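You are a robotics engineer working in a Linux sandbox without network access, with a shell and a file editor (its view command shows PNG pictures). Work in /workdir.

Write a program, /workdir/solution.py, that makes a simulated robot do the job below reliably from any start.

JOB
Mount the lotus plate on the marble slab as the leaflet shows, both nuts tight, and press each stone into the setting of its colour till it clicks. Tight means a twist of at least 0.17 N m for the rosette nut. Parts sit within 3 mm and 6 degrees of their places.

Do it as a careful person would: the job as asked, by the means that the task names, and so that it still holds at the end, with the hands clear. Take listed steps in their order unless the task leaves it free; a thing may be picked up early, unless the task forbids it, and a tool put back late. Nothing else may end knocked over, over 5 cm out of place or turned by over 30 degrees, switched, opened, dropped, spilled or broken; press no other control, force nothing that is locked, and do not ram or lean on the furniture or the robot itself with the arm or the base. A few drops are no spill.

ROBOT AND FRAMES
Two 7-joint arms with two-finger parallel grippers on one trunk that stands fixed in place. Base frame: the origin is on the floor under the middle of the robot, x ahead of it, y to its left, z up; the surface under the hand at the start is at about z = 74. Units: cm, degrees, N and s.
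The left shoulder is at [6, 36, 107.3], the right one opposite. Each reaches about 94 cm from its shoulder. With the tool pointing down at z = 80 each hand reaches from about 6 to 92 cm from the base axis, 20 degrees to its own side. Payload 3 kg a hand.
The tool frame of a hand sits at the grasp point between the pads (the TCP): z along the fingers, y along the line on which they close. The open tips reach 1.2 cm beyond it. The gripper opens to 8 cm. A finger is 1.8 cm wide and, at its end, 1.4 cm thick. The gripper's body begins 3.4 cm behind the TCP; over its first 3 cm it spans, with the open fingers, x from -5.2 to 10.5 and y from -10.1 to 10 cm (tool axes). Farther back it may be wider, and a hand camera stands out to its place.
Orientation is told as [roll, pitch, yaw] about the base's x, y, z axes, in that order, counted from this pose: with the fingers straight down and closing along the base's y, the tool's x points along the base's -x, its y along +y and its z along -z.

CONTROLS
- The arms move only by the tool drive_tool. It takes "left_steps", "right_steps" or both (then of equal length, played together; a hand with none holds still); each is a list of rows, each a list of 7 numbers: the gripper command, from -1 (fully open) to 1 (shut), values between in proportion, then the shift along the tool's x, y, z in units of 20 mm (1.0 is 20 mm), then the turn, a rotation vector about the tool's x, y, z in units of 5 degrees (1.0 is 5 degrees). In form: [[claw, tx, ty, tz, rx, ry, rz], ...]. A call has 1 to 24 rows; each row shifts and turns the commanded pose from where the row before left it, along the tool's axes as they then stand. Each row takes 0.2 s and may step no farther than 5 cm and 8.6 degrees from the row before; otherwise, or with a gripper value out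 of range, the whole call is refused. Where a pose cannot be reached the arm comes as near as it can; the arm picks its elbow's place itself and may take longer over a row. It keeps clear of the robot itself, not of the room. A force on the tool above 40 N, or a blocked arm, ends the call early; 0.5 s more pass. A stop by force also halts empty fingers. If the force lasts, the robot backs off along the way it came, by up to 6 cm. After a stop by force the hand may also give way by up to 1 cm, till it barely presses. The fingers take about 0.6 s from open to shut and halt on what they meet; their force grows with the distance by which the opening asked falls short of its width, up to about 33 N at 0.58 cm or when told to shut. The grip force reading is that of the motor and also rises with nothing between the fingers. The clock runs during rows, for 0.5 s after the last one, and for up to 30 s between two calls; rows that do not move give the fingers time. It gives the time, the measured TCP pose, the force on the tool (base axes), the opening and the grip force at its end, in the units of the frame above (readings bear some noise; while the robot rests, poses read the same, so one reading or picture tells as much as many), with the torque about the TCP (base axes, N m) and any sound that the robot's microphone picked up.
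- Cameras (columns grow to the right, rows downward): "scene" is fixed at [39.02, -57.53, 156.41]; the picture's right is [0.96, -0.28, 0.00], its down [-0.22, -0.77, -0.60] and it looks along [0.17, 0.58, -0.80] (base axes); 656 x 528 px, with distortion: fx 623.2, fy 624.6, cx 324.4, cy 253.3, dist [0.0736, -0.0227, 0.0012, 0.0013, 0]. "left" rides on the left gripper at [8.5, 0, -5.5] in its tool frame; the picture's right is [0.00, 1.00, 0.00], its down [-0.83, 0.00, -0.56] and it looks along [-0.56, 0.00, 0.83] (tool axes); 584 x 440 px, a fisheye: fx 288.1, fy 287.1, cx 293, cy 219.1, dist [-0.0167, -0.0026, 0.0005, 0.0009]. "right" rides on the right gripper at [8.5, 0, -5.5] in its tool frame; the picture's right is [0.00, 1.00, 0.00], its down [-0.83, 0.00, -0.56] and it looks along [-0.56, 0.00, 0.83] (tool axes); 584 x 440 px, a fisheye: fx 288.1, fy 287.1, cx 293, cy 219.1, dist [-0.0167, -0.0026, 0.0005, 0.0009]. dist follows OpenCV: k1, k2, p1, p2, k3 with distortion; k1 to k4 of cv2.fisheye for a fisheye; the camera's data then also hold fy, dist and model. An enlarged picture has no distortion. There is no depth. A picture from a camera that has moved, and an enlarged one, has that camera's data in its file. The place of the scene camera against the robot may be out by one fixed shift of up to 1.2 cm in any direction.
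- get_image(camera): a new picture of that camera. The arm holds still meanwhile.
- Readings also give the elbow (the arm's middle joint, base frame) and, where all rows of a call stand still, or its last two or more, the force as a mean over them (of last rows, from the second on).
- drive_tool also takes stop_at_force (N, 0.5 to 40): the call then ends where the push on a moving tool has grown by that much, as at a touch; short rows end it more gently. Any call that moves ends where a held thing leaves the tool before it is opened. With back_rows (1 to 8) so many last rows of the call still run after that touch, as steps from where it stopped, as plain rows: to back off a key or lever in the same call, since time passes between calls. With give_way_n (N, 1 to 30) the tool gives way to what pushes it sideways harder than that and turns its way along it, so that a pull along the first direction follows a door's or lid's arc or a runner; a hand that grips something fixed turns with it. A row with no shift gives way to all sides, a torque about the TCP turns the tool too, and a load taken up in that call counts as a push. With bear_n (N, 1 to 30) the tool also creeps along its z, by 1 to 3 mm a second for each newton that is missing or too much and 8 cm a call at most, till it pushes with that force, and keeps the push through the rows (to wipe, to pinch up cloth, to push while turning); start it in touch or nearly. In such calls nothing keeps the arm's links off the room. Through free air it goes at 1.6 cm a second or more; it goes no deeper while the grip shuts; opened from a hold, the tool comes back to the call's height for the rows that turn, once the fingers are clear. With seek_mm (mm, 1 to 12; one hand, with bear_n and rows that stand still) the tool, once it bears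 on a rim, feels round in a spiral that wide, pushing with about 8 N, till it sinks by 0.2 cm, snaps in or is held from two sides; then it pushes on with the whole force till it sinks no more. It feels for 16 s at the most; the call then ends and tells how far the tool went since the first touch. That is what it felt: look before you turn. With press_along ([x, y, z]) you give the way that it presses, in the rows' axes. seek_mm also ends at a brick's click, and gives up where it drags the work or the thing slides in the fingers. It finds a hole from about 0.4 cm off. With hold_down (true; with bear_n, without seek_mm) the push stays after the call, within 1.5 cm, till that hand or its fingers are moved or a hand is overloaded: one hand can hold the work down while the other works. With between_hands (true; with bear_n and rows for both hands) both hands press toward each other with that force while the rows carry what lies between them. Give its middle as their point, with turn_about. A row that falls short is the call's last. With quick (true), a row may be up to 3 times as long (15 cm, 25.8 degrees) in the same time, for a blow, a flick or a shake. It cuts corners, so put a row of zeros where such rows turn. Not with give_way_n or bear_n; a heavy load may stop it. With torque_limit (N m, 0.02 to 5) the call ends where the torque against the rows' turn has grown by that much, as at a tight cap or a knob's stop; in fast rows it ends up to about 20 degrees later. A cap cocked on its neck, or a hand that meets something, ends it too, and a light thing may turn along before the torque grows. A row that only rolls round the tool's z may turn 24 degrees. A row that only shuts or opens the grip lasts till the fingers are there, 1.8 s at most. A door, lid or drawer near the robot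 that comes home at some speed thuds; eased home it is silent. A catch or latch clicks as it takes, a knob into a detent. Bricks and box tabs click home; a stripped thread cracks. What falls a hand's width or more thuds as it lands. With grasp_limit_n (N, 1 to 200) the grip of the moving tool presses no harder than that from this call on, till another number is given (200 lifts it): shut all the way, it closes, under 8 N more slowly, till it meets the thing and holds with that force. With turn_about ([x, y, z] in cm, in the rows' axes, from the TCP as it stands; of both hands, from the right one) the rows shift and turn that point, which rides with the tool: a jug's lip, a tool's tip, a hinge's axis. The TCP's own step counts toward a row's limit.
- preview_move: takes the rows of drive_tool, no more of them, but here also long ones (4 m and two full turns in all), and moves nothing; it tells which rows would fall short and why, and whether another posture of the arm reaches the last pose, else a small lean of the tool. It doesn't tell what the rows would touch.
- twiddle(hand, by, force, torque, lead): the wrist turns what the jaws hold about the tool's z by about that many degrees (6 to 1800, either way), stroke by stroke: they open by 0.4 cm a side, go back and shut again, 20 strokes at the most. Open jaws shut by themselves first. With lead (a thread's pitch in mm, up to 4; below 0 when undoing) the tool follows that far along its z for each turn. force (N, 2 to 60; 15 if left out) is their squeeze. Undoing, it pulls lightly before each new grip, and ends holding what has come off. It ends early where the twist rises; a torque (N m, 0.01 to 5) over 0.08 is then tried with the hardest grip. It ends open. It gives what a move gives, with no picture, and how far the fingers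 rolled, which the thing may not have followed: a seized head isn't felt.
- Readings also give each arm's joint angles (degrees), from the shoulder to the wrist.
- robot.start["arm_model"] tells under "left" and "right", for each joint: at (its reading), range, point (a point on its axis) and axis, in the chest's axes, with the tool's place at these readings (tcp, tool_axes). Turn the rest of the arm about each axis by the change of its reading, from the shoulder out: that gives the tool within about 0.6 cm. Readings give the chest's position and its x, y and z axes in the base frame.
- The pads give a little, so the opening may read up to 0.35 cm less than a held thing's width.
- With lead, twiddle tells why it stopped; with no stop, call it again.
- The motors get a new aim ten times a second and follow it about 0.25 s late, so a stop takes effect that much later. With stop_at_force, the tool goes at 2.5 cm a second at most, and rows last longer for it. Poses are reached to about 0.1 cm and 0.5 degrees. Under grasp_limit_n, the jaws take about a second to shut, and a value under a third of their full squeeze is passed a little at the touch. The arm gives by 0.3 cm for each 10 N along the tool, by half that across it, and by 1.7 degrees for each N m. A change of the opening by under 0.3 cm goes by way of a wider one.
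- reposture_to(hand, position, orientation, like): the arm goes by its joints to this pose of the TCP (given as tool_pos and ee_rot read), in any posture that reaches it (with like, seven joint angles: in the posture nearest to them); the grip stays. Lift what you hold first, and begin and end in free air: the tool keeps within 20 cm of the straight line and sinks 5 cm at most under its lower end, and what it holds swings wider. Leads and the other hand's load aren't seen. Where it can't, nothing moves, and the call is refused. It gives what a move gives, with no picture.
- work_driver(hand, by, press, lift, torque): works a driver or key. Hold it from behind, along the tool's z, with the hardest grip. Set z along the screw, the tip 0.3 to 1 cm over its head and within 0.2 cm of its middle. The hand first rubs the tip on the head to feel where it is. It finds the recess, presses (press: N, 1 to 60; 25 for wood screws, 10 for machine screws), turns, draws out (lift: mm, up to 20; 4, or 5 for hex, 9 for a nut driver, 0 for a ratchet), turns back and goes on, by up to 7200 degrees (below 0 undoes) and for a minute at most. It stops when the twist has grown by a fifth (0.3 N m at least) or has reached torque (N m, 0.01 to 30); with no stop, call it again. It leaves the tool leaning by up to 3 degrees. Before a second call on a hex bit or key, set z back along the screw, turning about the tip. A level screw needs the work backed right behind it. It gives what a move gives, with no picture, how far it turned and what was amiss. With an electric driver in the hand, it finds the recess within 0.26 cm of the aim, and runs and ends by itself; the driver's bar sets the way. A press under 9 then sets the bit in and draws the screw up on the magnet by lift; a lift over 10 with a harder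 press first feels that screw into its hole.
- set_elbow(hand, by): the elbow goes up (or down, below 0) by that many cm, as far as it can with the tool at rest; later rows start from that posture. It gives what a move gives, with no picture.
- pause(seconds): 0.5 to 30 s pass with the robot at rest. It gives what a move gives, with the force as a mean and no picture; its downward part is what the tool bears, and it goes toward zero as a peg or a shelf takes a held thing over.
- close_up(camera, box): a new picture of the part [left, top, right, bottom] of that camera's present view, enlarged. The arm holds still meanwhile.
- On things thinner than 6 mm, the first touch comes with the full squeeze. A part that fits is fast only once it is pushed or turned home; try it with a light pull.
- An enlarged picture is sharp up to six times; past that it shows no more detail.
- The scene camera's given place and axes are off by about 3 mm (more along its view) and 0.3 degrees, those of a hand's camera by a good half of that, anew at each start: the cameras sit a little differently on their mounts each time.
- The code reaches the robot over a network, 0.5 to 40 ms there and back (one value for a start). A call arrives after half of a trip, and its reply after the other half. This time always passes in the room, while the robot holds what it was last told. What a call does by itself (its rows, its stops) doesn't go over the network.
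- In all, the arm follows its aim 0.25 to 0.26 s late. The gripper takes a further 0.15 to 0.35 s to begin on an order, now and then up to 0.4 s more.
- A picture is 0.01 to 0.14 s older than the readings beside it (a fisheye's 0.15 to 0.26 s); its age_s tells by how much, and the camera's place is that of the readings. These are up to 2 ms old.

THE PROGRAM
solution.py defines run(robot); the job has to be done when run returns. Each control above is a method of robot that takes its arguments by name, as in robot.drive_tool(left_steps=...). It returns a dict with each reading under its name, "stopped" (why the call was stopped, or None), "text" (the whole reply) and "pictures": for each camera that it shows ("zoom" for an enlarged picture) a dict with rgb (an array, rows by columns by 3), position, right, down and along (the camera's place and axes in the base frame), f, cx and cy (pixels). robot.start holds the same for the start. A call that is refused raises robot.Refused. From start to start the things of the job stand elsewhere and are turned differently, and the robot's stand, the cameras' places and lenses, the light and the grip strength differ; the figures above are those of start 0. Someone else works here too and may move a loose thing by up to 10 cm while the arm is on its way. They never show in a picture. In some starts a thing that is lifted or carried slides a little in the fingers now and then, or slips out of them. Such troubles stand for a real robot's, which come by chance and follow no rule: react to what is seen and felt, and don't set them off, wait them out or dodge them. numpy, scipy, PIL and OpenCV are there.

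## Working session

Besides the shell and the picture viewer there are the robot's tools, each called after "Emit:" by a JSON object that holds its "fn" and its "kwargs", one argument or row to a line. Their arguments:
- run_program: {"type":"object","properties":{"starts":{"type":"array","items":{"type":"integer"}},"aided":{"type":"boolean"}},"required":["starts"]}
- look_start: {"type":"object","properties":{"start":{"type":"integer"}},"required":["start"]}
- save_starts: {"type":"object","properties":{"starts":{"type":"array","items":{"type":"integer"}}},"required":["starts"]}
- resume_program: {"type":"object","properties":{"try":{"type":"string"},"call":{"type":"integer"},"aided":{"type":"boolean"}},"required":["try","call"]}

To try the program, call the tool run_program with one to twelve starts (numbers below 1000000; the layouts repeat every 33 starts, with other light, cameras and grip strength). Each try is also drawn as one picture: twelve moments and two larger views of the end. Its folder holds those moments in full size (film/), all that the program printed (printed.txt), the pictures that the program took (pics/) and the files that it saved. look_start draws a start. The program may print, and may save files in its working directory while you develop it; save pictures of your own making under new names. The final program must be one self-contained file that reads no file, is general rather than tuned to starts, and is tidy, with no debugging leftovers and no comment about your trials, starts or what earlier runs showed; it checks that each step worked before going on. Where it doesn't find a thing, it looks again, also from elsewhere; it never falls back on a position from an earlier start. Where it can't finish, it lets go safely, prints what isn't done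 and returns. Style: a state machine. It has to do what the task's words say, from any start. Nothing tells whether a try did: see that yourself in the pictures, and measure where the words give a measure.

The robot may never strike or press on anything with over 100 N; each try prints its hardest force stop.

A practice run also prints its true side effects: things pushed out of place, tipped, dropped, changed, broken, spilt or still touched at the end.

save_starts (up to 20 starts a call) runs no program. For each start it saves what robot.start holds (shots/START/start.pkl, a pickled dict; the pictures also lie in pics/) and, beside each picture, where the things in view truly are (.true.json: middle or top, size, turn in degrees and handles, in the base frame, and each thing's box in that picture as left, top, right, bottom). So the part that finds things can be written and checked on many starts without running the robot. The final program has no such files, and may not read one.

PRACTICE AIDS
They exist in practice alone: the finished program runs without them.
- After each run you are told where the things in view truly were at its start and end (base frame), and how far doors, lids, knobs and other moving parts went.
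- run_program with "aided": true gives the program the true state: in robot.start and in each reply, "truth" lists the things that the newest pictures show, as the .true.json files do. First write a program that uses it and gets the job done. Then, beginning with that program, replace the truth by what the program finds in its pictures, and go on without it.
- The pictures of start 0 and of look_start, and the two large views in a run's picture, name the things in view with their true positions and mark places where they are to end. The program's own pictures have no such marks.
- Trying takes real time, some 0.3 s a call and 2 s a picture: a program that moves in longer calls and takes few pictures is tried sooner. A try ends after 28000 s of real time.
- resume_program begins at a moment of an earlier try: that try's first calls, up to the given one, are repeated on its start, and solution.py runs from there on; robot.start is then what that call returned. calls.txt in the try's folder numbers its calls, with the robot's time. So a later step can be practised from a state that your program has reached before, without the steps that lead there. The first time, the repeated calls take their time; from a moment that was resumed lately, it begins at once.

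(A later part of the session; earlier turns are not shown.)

```bash
cd /workdir; cat dev/src/70_job.py | sed -n 346,700p
```

```text
        arm, grip, kind = self.arm, self.grip, self.part.kind
        picture = arm.picture(arm.pose(grip.hold.p), 2.6)
        tool, frame = arm.pose, Pose(grip.hold.p)
        views = views_of([picture], tool(frame.p))

        def score(moved):
            return likeness(kind, tool @ moved @ Pose(R=grip.hold.R), views)[0]

        moved = climb(score, frame, np.diag([0.15, 0.05, 0.15, 0, 8, 0])[[0, 1, 2, 4]])[0]
        DEBUG('hold', kind, moved.p - frame.p, Rotation.from_matrix(moved.R).as_rotvec(degrees=True)[1], round(score(moved), 1), round(score(frame), 1))
        slid = np.linalg.norm(moved.p - frame.p) > 0.3 or moved.tilt > 9
        if slid:
            grip.hold = Pose(moved.p * [1, 0, 1], moved.R @ grip.hold.R)
            arm.load = grip.hold(self.part.shape.hull)
        return not slid

    def let_go(self, opening, height=3.5):
        self.arm.set_opening(opening)
        self.arm.load, self.grip = (), None
        self.arm.rise(height)

    def free_spots(self):
        """Level places with room round them that both hands reach well."""
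        world = self.world
        spots = grid(range(40, 76, 2), range(-30, 31, 2), [0])
        spots[:, 2] = world.floor(spots)
        level = np.ptp(world.floor(spots[:, None] + grid((-3, 3), (-3, 3), [0])), axis=1) < 0.1
        room = world.distance(spots + UP, ("table", "board"), 8.0)
        stretch = np.max([np.linalg.norm((spots - shoulder)[:, :2], axis=1) for shoulder in SHOULDER.values()], axis=0)
        costs = (8 - room) / 2 + np.maximum(stretch - 70, 0) / 5 + np.linalg.norm(spots - self.arm.pose.p, axis=1) / 25
        chosen = []
        for k in np.argsort(costs):
            if level[k] and room[k] > 2.5 and spots[k, 2] < BOARD_Z + 0.1 and all(np.linalg.norm(spots[k] - spot) > 5 for spot in chosen):
                chosen.append(spots[k])
        return chosen[:8]

    def set_down(self):
        """Stands the part on a free spot, or turns it as far toward standing as this hold allows."""
        arm, part, grip = self.arm, self.part, self.grip
        self.measure_hold()
        outcomes = np.minimum(set_down_costs(part.shape, grip.hold.flat())[0], 30 + slant_cost(SET_DOWN_PITCHES))
        for spot in self.free_spots():
            yaw, choice = grid(range(0, 360, 20), np.argsort(outcomes)[:3]).astype(int).T
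            bodies = Pose(R=hand_turn(yaw, SET_DOWN_PITCHES[choice])) @ grip.hold
            bodies = Pose(spot + part.shape.depth(bodies.axis)[:, None] * UP, bodies.R)
            tools = bodies @ grip.hold.inverse()
            k = self.bring(tools, arm.costs(tools, grip.width + 1.2) + outcomes[choice], 3.5 * UP)
            if k is not None:
                break
        else:
            raise Setback("no free spot could be reached")
        arm.slide(tools[k].shifted(-0.12 * UP), 0.4, stop_at_force=2.5)
        self.world.parts.append(Part(part.kind, arm.pose @ grip.hold, part.clarity, part.lead, True))
        self.let_go(grip.width + 1.2)
        self.restagings += 1
        if self.restagings > 5:
            raise Setback("it could not be stood upright")
        return self.choose

    # ------------------------------------------------------------------------------------------ states: the plate

    def mount_plate(self):
        arm, grip, world = self.arm, self.grip, self.world
        tools, costs = delivery_costs(arm, (world.slab @ BOSS_MIDDLE).flat(), self.present_hold())
        if self.bring(tools[0], costs[0], 3.0 * world.slab.axis) is None:
            raise Setback("the plate cannot be brought over the slab")
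        picture = arm.picture(arm.pose(grip.hold.p), 8)
        expected = arm.pose @ grip.hold @ BOSS_MIDDLE.inverse()
        seen, share = fit_edges(plate_edges(["red"]), expected, [picture], 0.6, (3, 3, 10, 1, 1, 0.3))
        off = expected.inverse() @ seen
        DEBUG('plate in hand', off.p, Rotation.from_matrix(off.R).as_rotvec(degrees=True), round(share, 2))
        if share > 0.4:
            grip.hold = arm.pose.inverse() @ seen @ BOSS_MIDDLE
        goal = world.slab @ BOSS_MIDDLE @ grip.hold.inverse()
        arm.settle(goal.shifted((STUD_HEIGHT + 0.3) * world.slab.axis))
        arm.slide(goal.shifted(-0.15 * world.slab.axis), 0.25, stop_at_force=4)
        height = (arm.pose.p - goal.p) @ world.slab.axis
        DEBUG('plate down', round(height, 2), arm.reading("ft_force"))
        if height > STUD_HEIGHT - 0.4 and arm.holds(grip.width) and self.setbacks < PATIENCE:
            world.slab_lost = True
            raise Setback("the plate's holes missed the studs")
        world.plate = world.slab
        self.let_go(grip.width + 1.0)
        self.restagings += 1
        if self.restagings > 2:
            world.slab_lost = True
            raise Setback("the plate does not come to lie on the studs")
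        return self.locate_plate

    # ------------------------------------------------------------------------------------------ states: the nuts

    def stroke(self, stud, fingertips, longest):
        """The tool's pose at the start of the best free stroke round the stud, and the stroke's length."""
        arm = self.arm
        tools = self.world.slab @ Pose([stud, 0, fingertips + TIP], hand_turn(np.arange(0, 360, 6)))
        twists = angles_of(arm.side, tools)[1]
        order = np.argsort(-twists)[np.sort(-twists).searchsorted(-140):]
        costs = np.where(twists > -140, arm.costs(tools, 3.3, skip=[stud]), np.inf)[order]
        for count in range(longest // 6, 3, -2):
            windows = np.lib.stride_tricks.sliding_window_view(costs, count + 1).mean(1)
            if np.isfinite(windows.min()):
                return tools[order[windows.argmin()]], 6 * count
        raise Setback("the hand has no room to turn the nut")

    def start_nut(self):
        """Sets the nut on a stud's tip and gives it its first turn."""
        arm, grip, world = self.arm, self.grip, self.world
        if not self.fit_for_seat(self.present_hold())[0]:
            return self.set_down
        middle = {stud: world.slab([stud, 0, 0]) for stud in STUDS if stud not in world.nuts}
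        stud = min(middle, key=lambda stud: np.linalg.norm(middle[stud] - SHOULDER[arm.side]))
        start, length = self.stroke(stud, 1.0, 216)
        seat = Pose(world.nut_seat(stud, STUD_HEIGHT).p, start.R @ swing(grip.hold.axis, -UP) @ grip.hold.R)
        if self.bring((seat @ grip.hold.inverse()).flat(), np.zeros(1), 2.0 * world.slab.axis) is None:
            return self.set_down
        if not self.measure_hold():
            return self.start_nut
        if not self.recheck_plate():
            world.slab_lost = True
            raise Setback("the plate is not where it was")
        goal = seat @ grip.hold.inverse()
        arm.settle(goal.shifted(0.25 * world.slab.axis), 0.04)
        touched = arm.slide(goal.shifted(-0.7 * world.slab.axis), 0.1, stop_at_force=3)
        depth = (goal.p - arm.pose.p) @ world.slab.axis
        DEBUG('nut touch', round(depth, 2), arm.reading("ft_force"), length)
        if not touched or not arm.holds(grip.width):
            world.slab_lost = True
            raise Setback("the nut did not meet the stud")
        arm.play([[1, 0, 0, 0.04, 0, 0, 0]], grasp_limit_n=15)
        arm.roll(length, 18)
        arm.set_opening(3.3)
        arm.load, self.grip = (), None
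        world.nuts.append(stud)
        self.stud, self.turned = stud, length
        return self.run_down

    def regrip_nut(self, start, force):
        arm = self.arm
        arm.set_opening(3.3)
        if np.linalg.norm(arm.pose.p - start.p) > 2.5:
            if not arm.go(start.shifted(-3.5 * start.axis), then=[start]):
                raise Setback("the hand cannot get back to the nut")
        else:
            arm.roll(angles_of(arm.side, arm.pose)[1] - angles_of(arm.side, start)[1] or 0.01)
        if arm.slide(start, 0.4, stop_at_force=6):
            raise Setback("the fingers met something beside the nut")
        arm.settle(start, 0.07)
        if not arm.shut(2 * SHAPES["nut"].radius + 0.04, force):
            self.world.nuts.remove(self.stud)
            self.last_place, self.stud = start.p, None
            raise Setback("the nut is not on its stud")

    def run_down(self):
        """Spins the nut down with a light grip till it meets the plate."""
        start, length = self.stroke(self.stud, 1.0, 216)
        while self.turned < 2 * THREAD_TURNS:
            self.regrip_nut(start, 15)
            stopped = self.arm.roll(length, torque_limit=0.07)
            rolled = angles_of(self.arm.side, start)[1] - angles_of(self.arm.side, self.arm.pose)[1]
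            self.turned += max(rolled, 60)
            DEBUG('stroke', round(rolled), round(self.turned), bool(stopped), self.arm.reading("moment"), self.arm.reading("ft_force"), self.arm.gap)
            if self.turned > THREAD_TURNS * (0.7 if stopped else 1.15):
                return self.tighten
        self.setbacks = PATIENCE
        raise Setback("the nut turns without getting tight")

    def tighten(self):
        """Turns on in small steps with the hardest grip till the twist is well over what is asked, or the fingers slip."""
        arm = self.arm
        arm.set_opening(3.3)
        start, length = self.stroke(self.stud, 0.6, 90)
        unloaded = arm.twist(4)
        self.regrip_nut(start, 200)
        twists = []
        for _ in range(length // 3):
            arm.roll(3)
            twist = arm.twist(2) - unloaded
            twists.append(twist if twist < 0.1 else (twist + 3 * (arm.twist(6) - unloaded)) / 4)
            if twists[-1] > WELL_TIGHT or (len(twists) > 14 and max(twists) < 0.08):
                break
        DEBUG('twists', np.round(twists, 2).tolist(), arm.gap)
        if max(twists) < TIGHT + 0.03:
            self.turned += length
            return self.run_down
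        self.let_go(3.3)
        seat = self.world.nut_seat(self.stud)
        views = views_of(self.look_twice(seat.p, 17, 3, [arm]), seat.p)
        seen = climb(lambda pose: likeness("nut", pose, views)[0], seat, FREE_STEPS[:3])[0]
        DEBUG('nut seat', seat.local(seen.p))
        if seat.local(seen.p)[2] > 0.3:
            raise Setback("the nut is tight before it meets the plate")
        return self.advance

    # ------------------------------------------------------------------------------------------ states: the stones

    def press_stone(self):
        arm, grip, world, name = self.arm, self.grip, self.world, self.todo[0]
        if not self.fit_for_seat(self.present_hold())[0]:
            return self.set_down
        up = world.plate.axis
        tools, costs = delivery_costs(arm, self.seats(), self.present_hold())
        k = self.bring(tools[0], costs[0], 3.0 * up)
        if k is None:
            return self.set_down
        if not self.measure_hold():
            return self.press_stone
        before = world.plate
        if not self.recheck_plate():
            world.slab_lost = True
            raise Setback("the plate is not where it was")
        DEBUG('plate', before.local(world.plate.p))
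        goal = self.seats()[k] @ grip.hold.inverse()
        depth = mouth(name)[1] - SETTING_FLOOR
        arm.settle(goal.shifted((depth + 0.2) * up), 0.04)
        arm.sounds = []
        arm.slide(goal.shifted(-0.25 * up), 0.12, stop_at_force=5)
        DEBUG('push', name, goal.local(arm.pose.p), arm.reading("ft_force"), arm.sounds)
        if not arm.sounds and arm.holds(grip.width):
            along = (-up @ arm.pose.R).tolist()
            arm.play([[1, 0, 0, 0, 0, 0, 0]] * 3, bear_n=10, seek_mm=4, press_along=along)
            DEBUG('seek', name, goal.local(arm.pose.p), arm.reading("ft_force"), arm.sounds, arm.reply["stopped"])
        if not arm.sounds and (arm.pose.p - goal.p) @ up > depth - 0.22:
            raise Setback(f"the {name} stone did not enter its setting")
        world.filled.append(name)
        self.let_go(grip.width + RELEASE)
        return self.confirm_stone if arm.sounds else self.push_home

    def push_home(self):
        """Presses with the fingertips on a stone that stands in its setting but has not clicked."""
        arm, name, up = self.arm, self.todo[0], self.world.plate.axis
        arm.shut(0.0)
        yaw, pitch = grid(range(0, 360, 20), (0, -15, 15, 30)).T
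        top = self.world.seat(name) @ Pose([0, 0, SHAPES[name].height / 2])
        tools = top @ Pose(R=hand_turn(yaw, pitch)) @ Pose(np.c_[-0.7 * np.sign(pitch), 0 * pitch, -TIP + 0 * pitch])
        costs = arm.costs(tools, 0.0, skip=[name]) + arm.effort(tools)
        for k in np.argsort(costs)[:min(np.isfinite(costs).sum(), 6)]:
            if arm.go(tools[k].shifted(2.5 * up), then=[tools[k]]):
                arm.settle(tools[k].shifted(1.5 * up), 0.1)
                arm.sounds = []
                arm.slide(tools[k].shifted(-0.7 * up), 0.2, stop_at_force=12)
                DEBUG('fingertip', name, tools[k].local(arm.pose.p), arm.sounds)
                arm.rise(3.0)
                break
        return self.confirm_stone

    def stone_height(self, name, pictures):
        """How far a stone stands above its seat; None if it is not in its setting."""
        seat = self.world.seat(name)
        views = views_of(pictures, seat.p)
        pose, score = climb(lambda pose: likeness(name, pose, views)[0], seat, FREE_STEPS[2:3])
        DEBUG('seat', name, seat.local(pose.p)[2].round(2), round(score / (np.pi * SHAPES[name].radius ** 2), 1))
        return seat.local(pose.p)[2] if score > 0.3 * np.pi * SHAPES[name].radius ** 2 else None

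    def confirm_stone(self):
        name = self.todo[0]
        seat = self.world.seat(name)
        picture = self.look(seat.p, 15, 3, from_slant(25), arms=[self.arm])
        height = self.stone_height(name, [picture])
        if height is None:
            self.world.filled.remove(name)
            self.last_place = seat.p
            raise Setback(f"the {name} stone is not in its setting")
        if height > 0.25 and not self.arm.sounds:
            raise Setback(f"the {name} stone has not clicked")
        return self.advance

    # ------------------------------------------------------------------------------------------ states: trouble and the end

    def recover(self):
        """Gets the hand clear after a setback and decides where to take the work up again."""
        arm, world = self.arm, self.world
        if self.grip and not arm.holds(self.grip.width):
            self.last_place, self.grip, arm.load = arm.pose.p, None, ()
            if self.part is None:
                world.plate = None
        if not self.grip and arm.opening == 0:
            arm.set_opening(arm.gap + RELEASE)
        if arm.room(arm.pose.flat())[0] < 1.5:
            arm.rise(3.0)
        if self.setbacks > PATIENCE:
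            return self.give_up
        if world.leaflet is None or world.slab is None or (world.plate is None and not self.grip):
            return self.survey
        if world.slab_lost or not self.calibrated:
            return self.survey if self.setbacks % 2 == 0 and not self.grip else self.find_slab_again
        if self.grip:
            return self.set_down if self.part and self.setbacks % 2 == 0 else self.destination
        return self.push_home if self.todo and self.todo[0] in world.filled else self.choose

    def find_slab_again(self):
        pictures = [self.look(self.world.slab.p, 38, 23, from_slant(0), (14.0,))]
        slab = find_slab(pictures, self.world.leaflet)
        if slab is not None and np.linalg.norm((slab.p - self.world.slab.p)[:2]) > 0.5:
            self.move_slab(fit_edges(SLAB_EDGES, slab, pictures, 0.9, (0, 0, 10, 1, 1, 0))[0])
        return self.measure_slab

    def give_up(self):
        """Leaves the present step undone; what the hand holds is first lowered till it rests, and let go."""
        if self.grip:
            arm = self.arm
            arm.slide(arm.pose.shifted((TABLE_Z - arm.pose.p[2]) * UP), 0.5, stop_at_force=3)
            self.let_go(self.grip.width + 1.0)
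        if not self.mounted or not self.todo:
            return self.finish
        self.undone.append(self.todo[0])
        return self.advance

    def check(self):
        """A last look at the finished plaque."""
        world = self.world
        pictures = self.look_twice(world.plate.p, 22, 11)
        missing = [name for name in world.filled if presence(name, world.seat(name), pictures) < 0.5]
        DEBUG('check', [round(presence(name, world.seat(name), pictures), 1) for name in world.filled])
        self.checks += 1
        if missing and self.checks < 3:
            world.filled, self.todo = [name for name in world.filled if name not in missing], missing
            return self.choose
        self.undone += missing
        return self.finish

    def finish(self):
        for arm in self.arms.values():
            arm.park()


def DEBUG(*a):
    print('   ', *[np.round(x, 2) if isinstance(x, (np.ndarray, float)) else x for x in a])


def run(robot):
    Job(robot).run()
```

```bash
cd /workdir; cat dev/src/28_evidence.py dev/src/30_shape.py dev/src/40_world.py
```

```text
SURFACES = [name for name in COLOURS if name != "ground"]
COLOUR_STEP, COLOUR_LOW, COLOUR_CELLS = 0.05, np.array([-2.2, -2.8, -2.0]), np.array([88, 88, 72])


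@functools.cache
def colour_odds():
    """For each cell of colour and each surface: how much likelier that surface is than anything else, as a logarithm."""
    colours = np.float32(np.indices(COLOUR_CELLS).reshape(3, -1).T * COLOUR_STEP + COLOUR_LOW)
    density = {name: 1e-5 for name in COLOURS}
    for name, clusters in COLOURS.items():
        for share, *numbers in np.array(clusters) / 100:
            spread = np.zeros((3, 3))
            spread[np.tril_indices(3)] = numbers[3:]
            distance = (((colours - numbers[:3]) @ np.linalg.inv(spread).T) ** 2).sum(-1)
            density[name] = density[name] + share / np.linalg.det(spread) * (1 + distance / 8) ** -5.5
    anything = density["ground"] + 0.03 * sum(density[name] for name in SURFACES) + 0.01
    return np.float32([np.clip(np.log(density[name] / anything), -3, 3) for name in SURFACES])


class Clues:
    """What each pixel of a picture says for or against each surface."""

    def __init__(self, picture, pale=(), muted=()):
        """White counts for little before the `pale` hulls, and no colour counts before the `muted` ones."""
        self.picture, self.camera = picture, picture.camera
        red, green, blue = np.moveaxis(np.log(picture.balanced(0.8) + 0.12), -1, 0)
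        colours = np.stack([red - green, blue - green, (red + green + blue) / 3], -1)
        cells = np.clip(np.round((colours - COLOUR_LOW) / COLOUR_STEP).astype(int), 0, COLOUR_CELLS - 1)
        self.odds = dict(zip(SURFACES, colour_odds()[:, np.ravel_multi_index(np.moveaxis(cells, -1, 0), COLOUR_CELLS)]))
        # Shadows are as dark as the black stone, but no golden ring runs round them.
        self.size = self.scale(picture.spot(BOARD_Z))
        ringed = cv2.morphologyEx(green - blue, cv2.MORPH_BLACKHAT, np.ones((int(0.6 * self.size) * 2 + 1,) * 2, np.uint8))
        dark = self.odds["black"]
        self.odds["black"] = np.minimum(dark, 0.4) + np.clip(20 * ringed - 1.2, 0, 2.6) * (dark > -2.9)
        self.mute(pale, ["white"], 0.4)
        self.mute([*muted, *picture.fingers])

    def mute(self, hulls, surfaces=SURFACES, most=0.0):
        covered = self.picture.covered(hulls)
        for name in surfaces:
            self.odds[name][covered] = np.minimum(self.odds[name][covered], most)
        self.layers = {}

    def scale(self, point):
        """Pixels to the cm at that point."""
        return self.picture.focal[0] / max(self.camera.local(point)[2], 1.0)

    def layer(self, kind, blur):
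        """The odds of brass and of this kind's gem as one image; for a nut, brass and the grain of the picture."""
        if (kind, blur) not in self.layers:
            others = [self.odds[kind]] if kind != "nut" else self.grain
            self.layers[kind, blur] = cv2.GaussianBlur(np.dstack([self.odds["brass"], *others]), (0, 0), blur)
        return self.layers[kind, blur]

    def grain(self):
        """How marked the slope of brightness is, and its doubled direction as cosine and sine."""
        down, right = np.gradient(np.log(self.picture.balanced(1.5)[..., :2].mean(-1) + 0.12))
        steep = right ** 2 + down ** 2
        return [part / (steep + 0.006 ** 2) for part in (steep, right ** 2 - down ** 2, 2 * right * down)]


# ---------------------------------------------------------------------------------------------- nuts and stones

BRASS, GEM, FLUTES, HOLE = range(4)


class Shape:
    """A body of revolution about z, its origin halfway up; the profile lists (height, radius, surface up to there)."""

    def __init__(self, profile, grip_top):
        self.profile = profile
        self.height, self.radius = np.array([row[:2] for row in profile]).max(0)
        self.grip_top = grip_top        # the wall that can be gripped ends at this height
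        self.rough, self.fine = self.samples(0.36 * self.radius), self.samples(0.11 * self.radius)
        self.hull = np.array([[*xy, h - self.height / 2] for h, r, _ in profile for xy in circle((0, 0), r, 12)[0]])

    def samples(self, spacing):
        """Points on the surface, their normals scaled by their area, and what surface each is."""
        points, patches, surfaces = [], [], []
        for (h0, r0, _), (h1, r1, surface) in zip([(0, 0, None)] + self.profile, self.profile):
            rings = int(np.hypot(h1 - h0, r1 - r0) / spacing) + 1
            for share in (np.arange(rings) + 0.5) / rings:
                h, r = h0 + share * (h1 - h0), r0 + share * (r1 - r0)
                count = max(int(2 * np.pi * r / spacing / 1.3), 5)
                xy, out = circle((0, 0), r, count)
                points.append(np.c_[xy, np.full(count, h - self.height / 2)])
                patches.append(np.c_[out * (h1 - h0), np.full(count, r0 - r1)] * 2 * np.pi * r / rings / count)
                surfaces += [surface] * count
        return np.vstack(points), np.vstack(patches), np.array(surfaces)

    def solids(self, pose, owner):
        """The wall and the crown."""
        foot = pose @ Pose([0, 0, -self.height / 2])
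        return [post(foot, (0, 0), self.radius + 0.03, self.grip_top + 0.15, owner), post(foot, (0, 0), 0.75 * self.radius, self.height, owner)]

    def depth(self, axis):
        """How far the body reaches below its origin when its axis points that way."""
        rise = np.asarray(axis)[..., 2:]
        h, r = np.array([row[:2] for row in self.profile]).T
        return (r * np.sqrt(np.maximum(1 - rise ** 2, 0)) - (h - self.height / 2) * rise).max(-1)


def stone_shape(radius, band, ring, height):
    return Shape([(0, radius - 0.1, BRASS), (0.1, radius, BRASS), (band, radius, BRASS), (ring, radius, GEM),
                  (ring + 0.06, 0.965 * radius, BRASS), (height, 0.63 * radius, GEM), (height, 0, GEM)], ring)


SHAPES = dict.fromkeys(STONE_ORDER, stone_shape(0.77, 0.76, 1.23, 1.67))
SHAPES["red"] = stone_shape(1.265, 1.5, 1.975, 2.66)
SHAPES["nut"] = Shape([(0, 0.42, HOLE), (0, 1.16, BRASS), (0.07, 1.225, FLUTES), (1.17, 1.225, FLUTES),
                       (1.31, 1.02, FLUTES), (1.8, 0.15, FLUTES), (1.8, 0, FLUTES)], 1.17)
POSTURES = np.vstack([turn(np.arange(0, 360, step), tilt) for tilt, step in
                      ((0, 360), (30, 45), (60, 30), (90, 20), (120, 30), (150, 45), (180, 360))])


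def likeness(kind, poses, views, rough=False, least=-np.inf):
    """How well a part at each of the poses explains the views: its area in them, weighted by the odds of its colours."""
    shape = SHAPES[kind]
    points, patches, surfaces = shape.rough if rough else shape.fine
    placed, total = poses(points), 0
    for view, distance in views:
        sight = poses.inverse()(view.camera.p[None]) - points
        area = np.maximum((sight * patches).sum(-1), 0) * distance ** 2 / np.linalg.norm(sight, axis=-1) ** 3
        blur = max(round((0.1 if rough else 0.035) * shape.radius * view.picture.focal[0] / distance), 1)
        pixels = view.picture.pixels(placed, view.camera).reshape(-1, len(points), 2)
        layers = np.moveaxis(view.picture.sample(view.layer(kind, blur), pixels), -1, 0)
        odds = np.where(surfaces == GEM, layers[1], layers[0])
        if kind == "nut" and view.size > 35:
            meridians = unit(np.cross(patches, np.cross(UP, points)))
            u, v = np.moveaxis(unit(view.picture.pixels(poses(points + 0.05 * meridians), view.camera) - pixels), -1, 0)
            fluted = layers[2] * (v * v - u * u) - layers[3] * 2 * u * v
            odds = odds + 2 * np.choose(surfaces, [0.6 - 2 * layers[1], 0, fluted, 3 * layers[1] - 2])
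        total = total + (np.maximum(odds, least) * view.picture.shows(pixels, 0) * area).sum(-1)
    return total / len(views)


def views_of(pictures, place):
    return [(Clues(picture), np.linalg.norm(picture.camera.p - place)) for picture in pictures]


def presence(kind, pose, pictures):
    """How much speaks for a part at this pose, though some of it may be hidden: 2 to 3 in plain sight."""
    return likeness(kind, pose, views_of(pictures, pose.p), least=0.0)[0] / (np.pi * SHAPES[kind].radius ** 2)


def climb(score, pose, steps):
    """The pose near this one with the best score; each row of `steps` is a first nudge to try."""
    steps = np.array(steps, float)
    simplex = np.vstack([np.zeros(len(steps)), np.eye(len(steps))])
    best = minimize(lambda x: -score(pose.nudged(x @ steps)), simplex[0], method="Nelder-Mead",
                    options=dict(initial_simplex=simplex, xatol=0.03, fatol=1e-3, maxfev=300))
    return pose.nudged(best.x @ steps), -best.fun


FREE_STEPS = np.diag([0.2, 0.2, 0.2, 12, 12, 0])[:5]


def fit_part(kind, spot, views, floor, rough):
    """The pose and likeness of a part of this kind that rests on `floor` near the spot."""
    shape = SHAPES[kind]
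    places = spot + grid(*[np.linspace(-0.8, 0.8, 5) * shape.radius] * 2, [0])
    places[:, 2] = floor(places)
    poses = Pose((places[:, None] + shape.depth(POSTURES[..., 2])[:, None] * UP).reshape(-1, 3), np.tile(POSTURES, (len(places), 1, 1)))
    scores = likeness(kind, poses, views, rough=True)
    if scores.max() < 0:
        return poses[0], 0.0

    def score(pose, rough=rough):
        afloat = pose.p[2] - shape.depth(pose.axis) - floor(pose.p)
        return likeness(kind, pose, views, rough)[0] - (30 if rough else 1) * np.log1p(afloat ** 2)

    starts = []
    while len(starts) < (1 if rough else 3):
        pose = poses[scores.argmax()]
        scores[angle_between(poses.axis, pose.axis) < 50] = -np.inf
        starts.append(climb(lambda pose: score(pose, True), pose, FREE_STEPS)[0])
    pose = max(starts, key=score)
    return (pose, score(pose)) if rough else climb(score, pose, 0.5 * FREE_STEPS)


def steadied(kind, pose, views, floor):
    """A part found close to a posture in which it rests on level ground is measured anew in just that posture."""
    shape = SHAPES[kind]
    for axis in (UP, -UP, unit(pose.axis * [1, 1, 0])):
        level = floor(pose.p + grid([-0.5, 0, 0.5], [-0.5, 0, 0.5], [0])).max() + shape.depth(axis)
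        if angle_between(pose.axis, axis) < (13 if axis[2] else 7) and abs(pose.p[2] - level) < 0.25:
            pose = Pose([*pose.p[:2], level], swing(pose.axis, axis) @ pose.R)
            steps = np.c_[0.1 * pose.R[:2], np.zeros((2, 3))]
            steps = steps if axis[2] else np.vstack([steps, np.r_[0, 0, 0, 4 * pose.R[2]]])
            return climb(lambda pose: likeness(kind, pose, views)[0], pose, steps)[0]
    return pose


@dataclass(eq=False)
class Part:
    """A loose nut or stone."""
    kind: str
    pose: Pose
    clarity: float          # how well it fits the pictures, about 2.5 for a plain case
    lead: float             # by how much its colour fits better than the next
    examined: bool = False  # whether it was measured from close by

    @property
    def shape(self):
        return SHAPES[self.kind]


def identify(spot, clues, floor, rough):
    """The part that lies near the spot, if any does."""
    views = [(view, np.linalg.norm(view.camera.p - spot)) for view in clues if view.picture.shows(view.picture.pixels(spot), 6)]
    if not views:
        return None
    cloud = (spot + grid(*[np.linspace(-1, 1, 9)] * 3) * [1.1, 1.1, 0.6])[:, None]
    amount = {name: np.mean([np.maximum(view.picture.sample(view.odds[name], view.picture.pixels(cloud)), 0) for view, _ in views])
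              for name in SURFACES}
    kinds = sorted(STONE_ORDER, key=amount.get)[-2:] + ["nut"] * bool(amount["brass"] > 0.8)
    kind, (pose, score) = max(((kind, fit_part(kind, spot, views, floor, rough)) for kind in kinds), key=lambda fit: fit[1][1])
    clarity = score / (np.pi * SHAPES[kind].radius ** 2)
    if clarity < (0.45 if rough else 0.9):
        return None
    pose = pose if rough else steadied(kind, pose, views, floor)
    rivals = sorted((likeness(name, pose, views)[0], name) for name in SHAPES if SHAPES[name] is SHAPES[kind])
    return Part(rivals[-1][1], pose, clarity, rivals[-1][0] - rivals[-2][0] if len(rivals) > 1 else 9.0)


def find_parts(pictures, world, near=None):
    """The loose parts in the pictures: roughly all of them, or exactly those `near` a place."""
    clues = [Clues(picture, *world.decoys()) for picture in pictures]
    parts, tried = [], []
    for view in clues + clues:
        strength = cv2.GaussianBlur(np.maximum(np.max(list(view.odds.values()), axis=0), 0), (0, 0), 0.4 * view.size)
        tops = (strength > 0.7) & (strength > cv2.dilate(strength, np.ones((int(view.size),) * 2, np.uint8)) - 0.01)
        peaks = cv2.connectedComponentsWithStats(np.uint8(tops))[3][1:]
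        for peak in sorted(peaks, key=lambda peak: -strength[int(peak[1]), int(peak[0])]):
            spot = world.resting_place(view.picture, peak)
            if spot is None or (near is not None and np.linalg.norm((spot - near)[:2]) > 4.5) \
                    or any(np.linalg.norm(spot - place) < 0.6 for place in tried) \
                    or any(np.linalg.norm(spot - part.pose.p) < part.shape.radius + 0.3 for part in parts):
                continue
            tried.append(spot)
            part = identify(spot, clues, world.floor, near is None)
            if part is not None and all(np.linalg.norm(part.pose.p - other.pose.p) > 1.2 for other in parts):
                parts.append(part)
                for other in clues:
                    other.mute([part.pose(1.08 * part.shape.hull)])
    return parts


# ---------------------------------------------------------------------------------------------- the work place

STUDS = (-STUD_X, STUD_X)
LEAFLET_HALF_WIDTH = 22.5
PLATE_PIECES = ("plate", *SETTINGS)


def mouth(name):
    """The inner radius of a setting, and the height of its rim."""
    return (1.345, 1.6) if name == "red" else (0.85, 0.8)


def plate_solids(plate):
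    sheets = [post(plate, (0, 0), DISC_RADIUS + 0.1, SETTING_FLOOR, "plate"), post(plate, (0, 7.8), 2.0, SHEET, "plate"),
              Solid(plate @ Pose([0, 0, SHEET / 2]), (EAR_END, EAR_HALF_WIDTH, SHEET / 2), "plate")]
    return sheets + [post(plate, xy, mouth(name)[0] + 0.33, mouth(name)[1], name) for name, xy in SETTINGS.items()]


@dataclass
class World:
    """What is known of the things on the table."""
    board: Pose = None
    leaflet: Pose = None
    slab: Pose = None
    plate: Pose = None
    parts: list = field(default_factory=list)
    nuts: list = field(default_factory=list)        # the studs that bear a nut
    filled: list = field(default_factory=list)      # the settings that hold their stone
    slab_lost: bool = False                         # whether the slab must be found again

    def seat(self, name):
        """The pose of a stone that is pressed home."""
        return self.plate @ Pose([*SETTINGS[name], SETTING_FLOOR + SHAPES[name].height / 2])

    def nut_seat(self, stud, height=SHEET):
        return self.slab @ Pose([stud, 0, height + SHAPES["nut"].height / 2])

    def furniture(self):
        solids = [Solid(Pose([70, 0, TABLE_Z - 10]), (100, 200, 10), "table")]
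        if self.leaflet is None:
            return solids + [Solid(Pose([70, 0, TABLE_Z]), (40, 80, 15), "unseen"),
                             Solid(Pose([84, 0, TABLE_Z], turn(0, LEAFLET_LEAN)) @ Pose([8, 0, 10]), (8, 60, 19.5), "leaflet")]
        return solids + [
            Solid(self.leaflet @ Pose(R=turn(0, LEAFLET_LEAN)) @ Pose([8, 0, 10]), (8, LEAFLET_HALF_WIDTH, 19.5), "leaflet"),
            Solid(self.board @ Pose([0, 0, -BOARD_SIZE[2] / 2]), tuple(BOARD_SIZE / 2), "board"),
            *[Solid(self.board @ Pose([x, y, -BOARD_SIZE[2]]), (length, 20, height), "laundry")
              for x, y, length, height in ((6.5, 52.6, 23.5, 6.5), (6.5, 55.0, 23.5, 15.0), (3.0, -53.6, 20.5, 4.5))]]

    def solids(self):
        solids = self.furniture()
        if self.slab is not None:
            solids.append(Solid(self.slab @ Pose([0, 0, -SLAB_SIZE[2] / 2]), tuple(SLAB_SIZE / 2), "slab"))
            solids += [post(self.slab, (stud, 0), STUD_RADIUS + 0.1, STUD_HEIGHT, stud) for stud in STUDS]
        if self.plate is not None:
            solids += plate_solids(self.plate)
        bodies = [("nut", self.nut_seat(stud), stud) for stud in self.nuts] + [(name, self.seat(name), name) for name in self.filled]
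        for kind, pose, owner in bodies + [(part.kind, part.pose, part) for part in self.parts]:
            solids += SHAPES[kind].solids(pose, owner)
        return solids

    def distance(self, points, skip=(), far=1.6):
        """The distance of each point from the nearest thing, up to `far`; things owned by `skip` don't count."""
        flat = points.reshape(-1, 3)
        nearest = np.full(len(flat), far)
        low, high = flat.min(0, initial=np.inf) - far, flat.max(0, initial=-np.inf) + far
        for solid in self.solids():
            corners = solid.outline()
            least, most = corners.min(0), corners.max(0)
            if solid.owner not in skip and (most > low).all() and (least < high).all():
                close = np.flatnonzero(flat[:, 2] < most[2] + far)
                close = close[(np.abs(flat[close, :2] - (least + most)[:2] / 2) < (most - least)[:2] / 2 + far).all(1)]
                nearest[close] = np.minimum(nearest[close], solid.distance(flat[close]))
        return nearest.reshape(points.shape[:-1])

    def floor(self, points):
        """The height of the table, board or slab under each point."""
        height = np.where((np.abs(self.board.local(points))[..., :2] < BOARD_SIZE[:2] / 2).all(-1), BOARD_Z, TABLE_Z)
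        over = self.slab.local(points)
        return np.where((np.abs(over)[..., :2] < SLAB_SIZE[:2] / 2).all(-1), points[..., 2] - over[..., 2], height)

    def resting_place(self, picture, pixel):
        """Where a small thing seen at the pixel would lie, or None if none can lie there."""
        for level in (self.slab.p[2], BOARD_Z, TABLE_Z):
            spot = picture.spot(level + 0.9, pixel)
            if self.floor(spot) > level - 1.1:
                clear = all(solid.distance(spot) > 0.2 for solid in self.furniture() if solid.owner in ("leaflet", "laundry"))
                return spot if clear and 30 < spot[0] < self.leaflet.p[0] + 8 and abs(spot[1]) < 60 else None

    def decoys(self):
        """The hulls of fixed things that are pale like the white stone, and of those with the colours of the parts."""
        sheet = self.leaflet @ Pose(R=turn(0, LEAFLET_LEAN))
        pale = [sheet(grid([0], [y, y + 7.5], [-0.4, 9])) for y in np.arange(-LEAFLET_HALF_WIDTH, 20, 7.5)]
        pale.append(Solid(self.slab @ Pose([0, 0, -SLAB_SIZE[2] / 2]), tuple(SLAB_SIZE / 2 + 0.2)).outline())
        coloured = [Solid(self.slab @ Pose([0, LABEL_Y, 0]), (LABEL_SIZE[0] / 2 + 0.25, LABEL_SIZE[1] / 2 + 0.25, 0)).outline()]
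        coloured += [self.nut_seat(stud)(1.15 * SHAPES["nut"].hull) for stud in self.nuts]
        coloured += [self.seat(name)(1.15 * SHAPES[name].hull) for name in self.filled]
        if self.plate is not None:
            disc, tip, ears, *settings = [solid.outline() for solid in plate_solids(self.plate)]
            pale += [hull + 0.25 * unit(hull - hull.mean(0)) for hull in (disc, ears)]
            coloured += [tip, *settings]
        return pale, coloured
```

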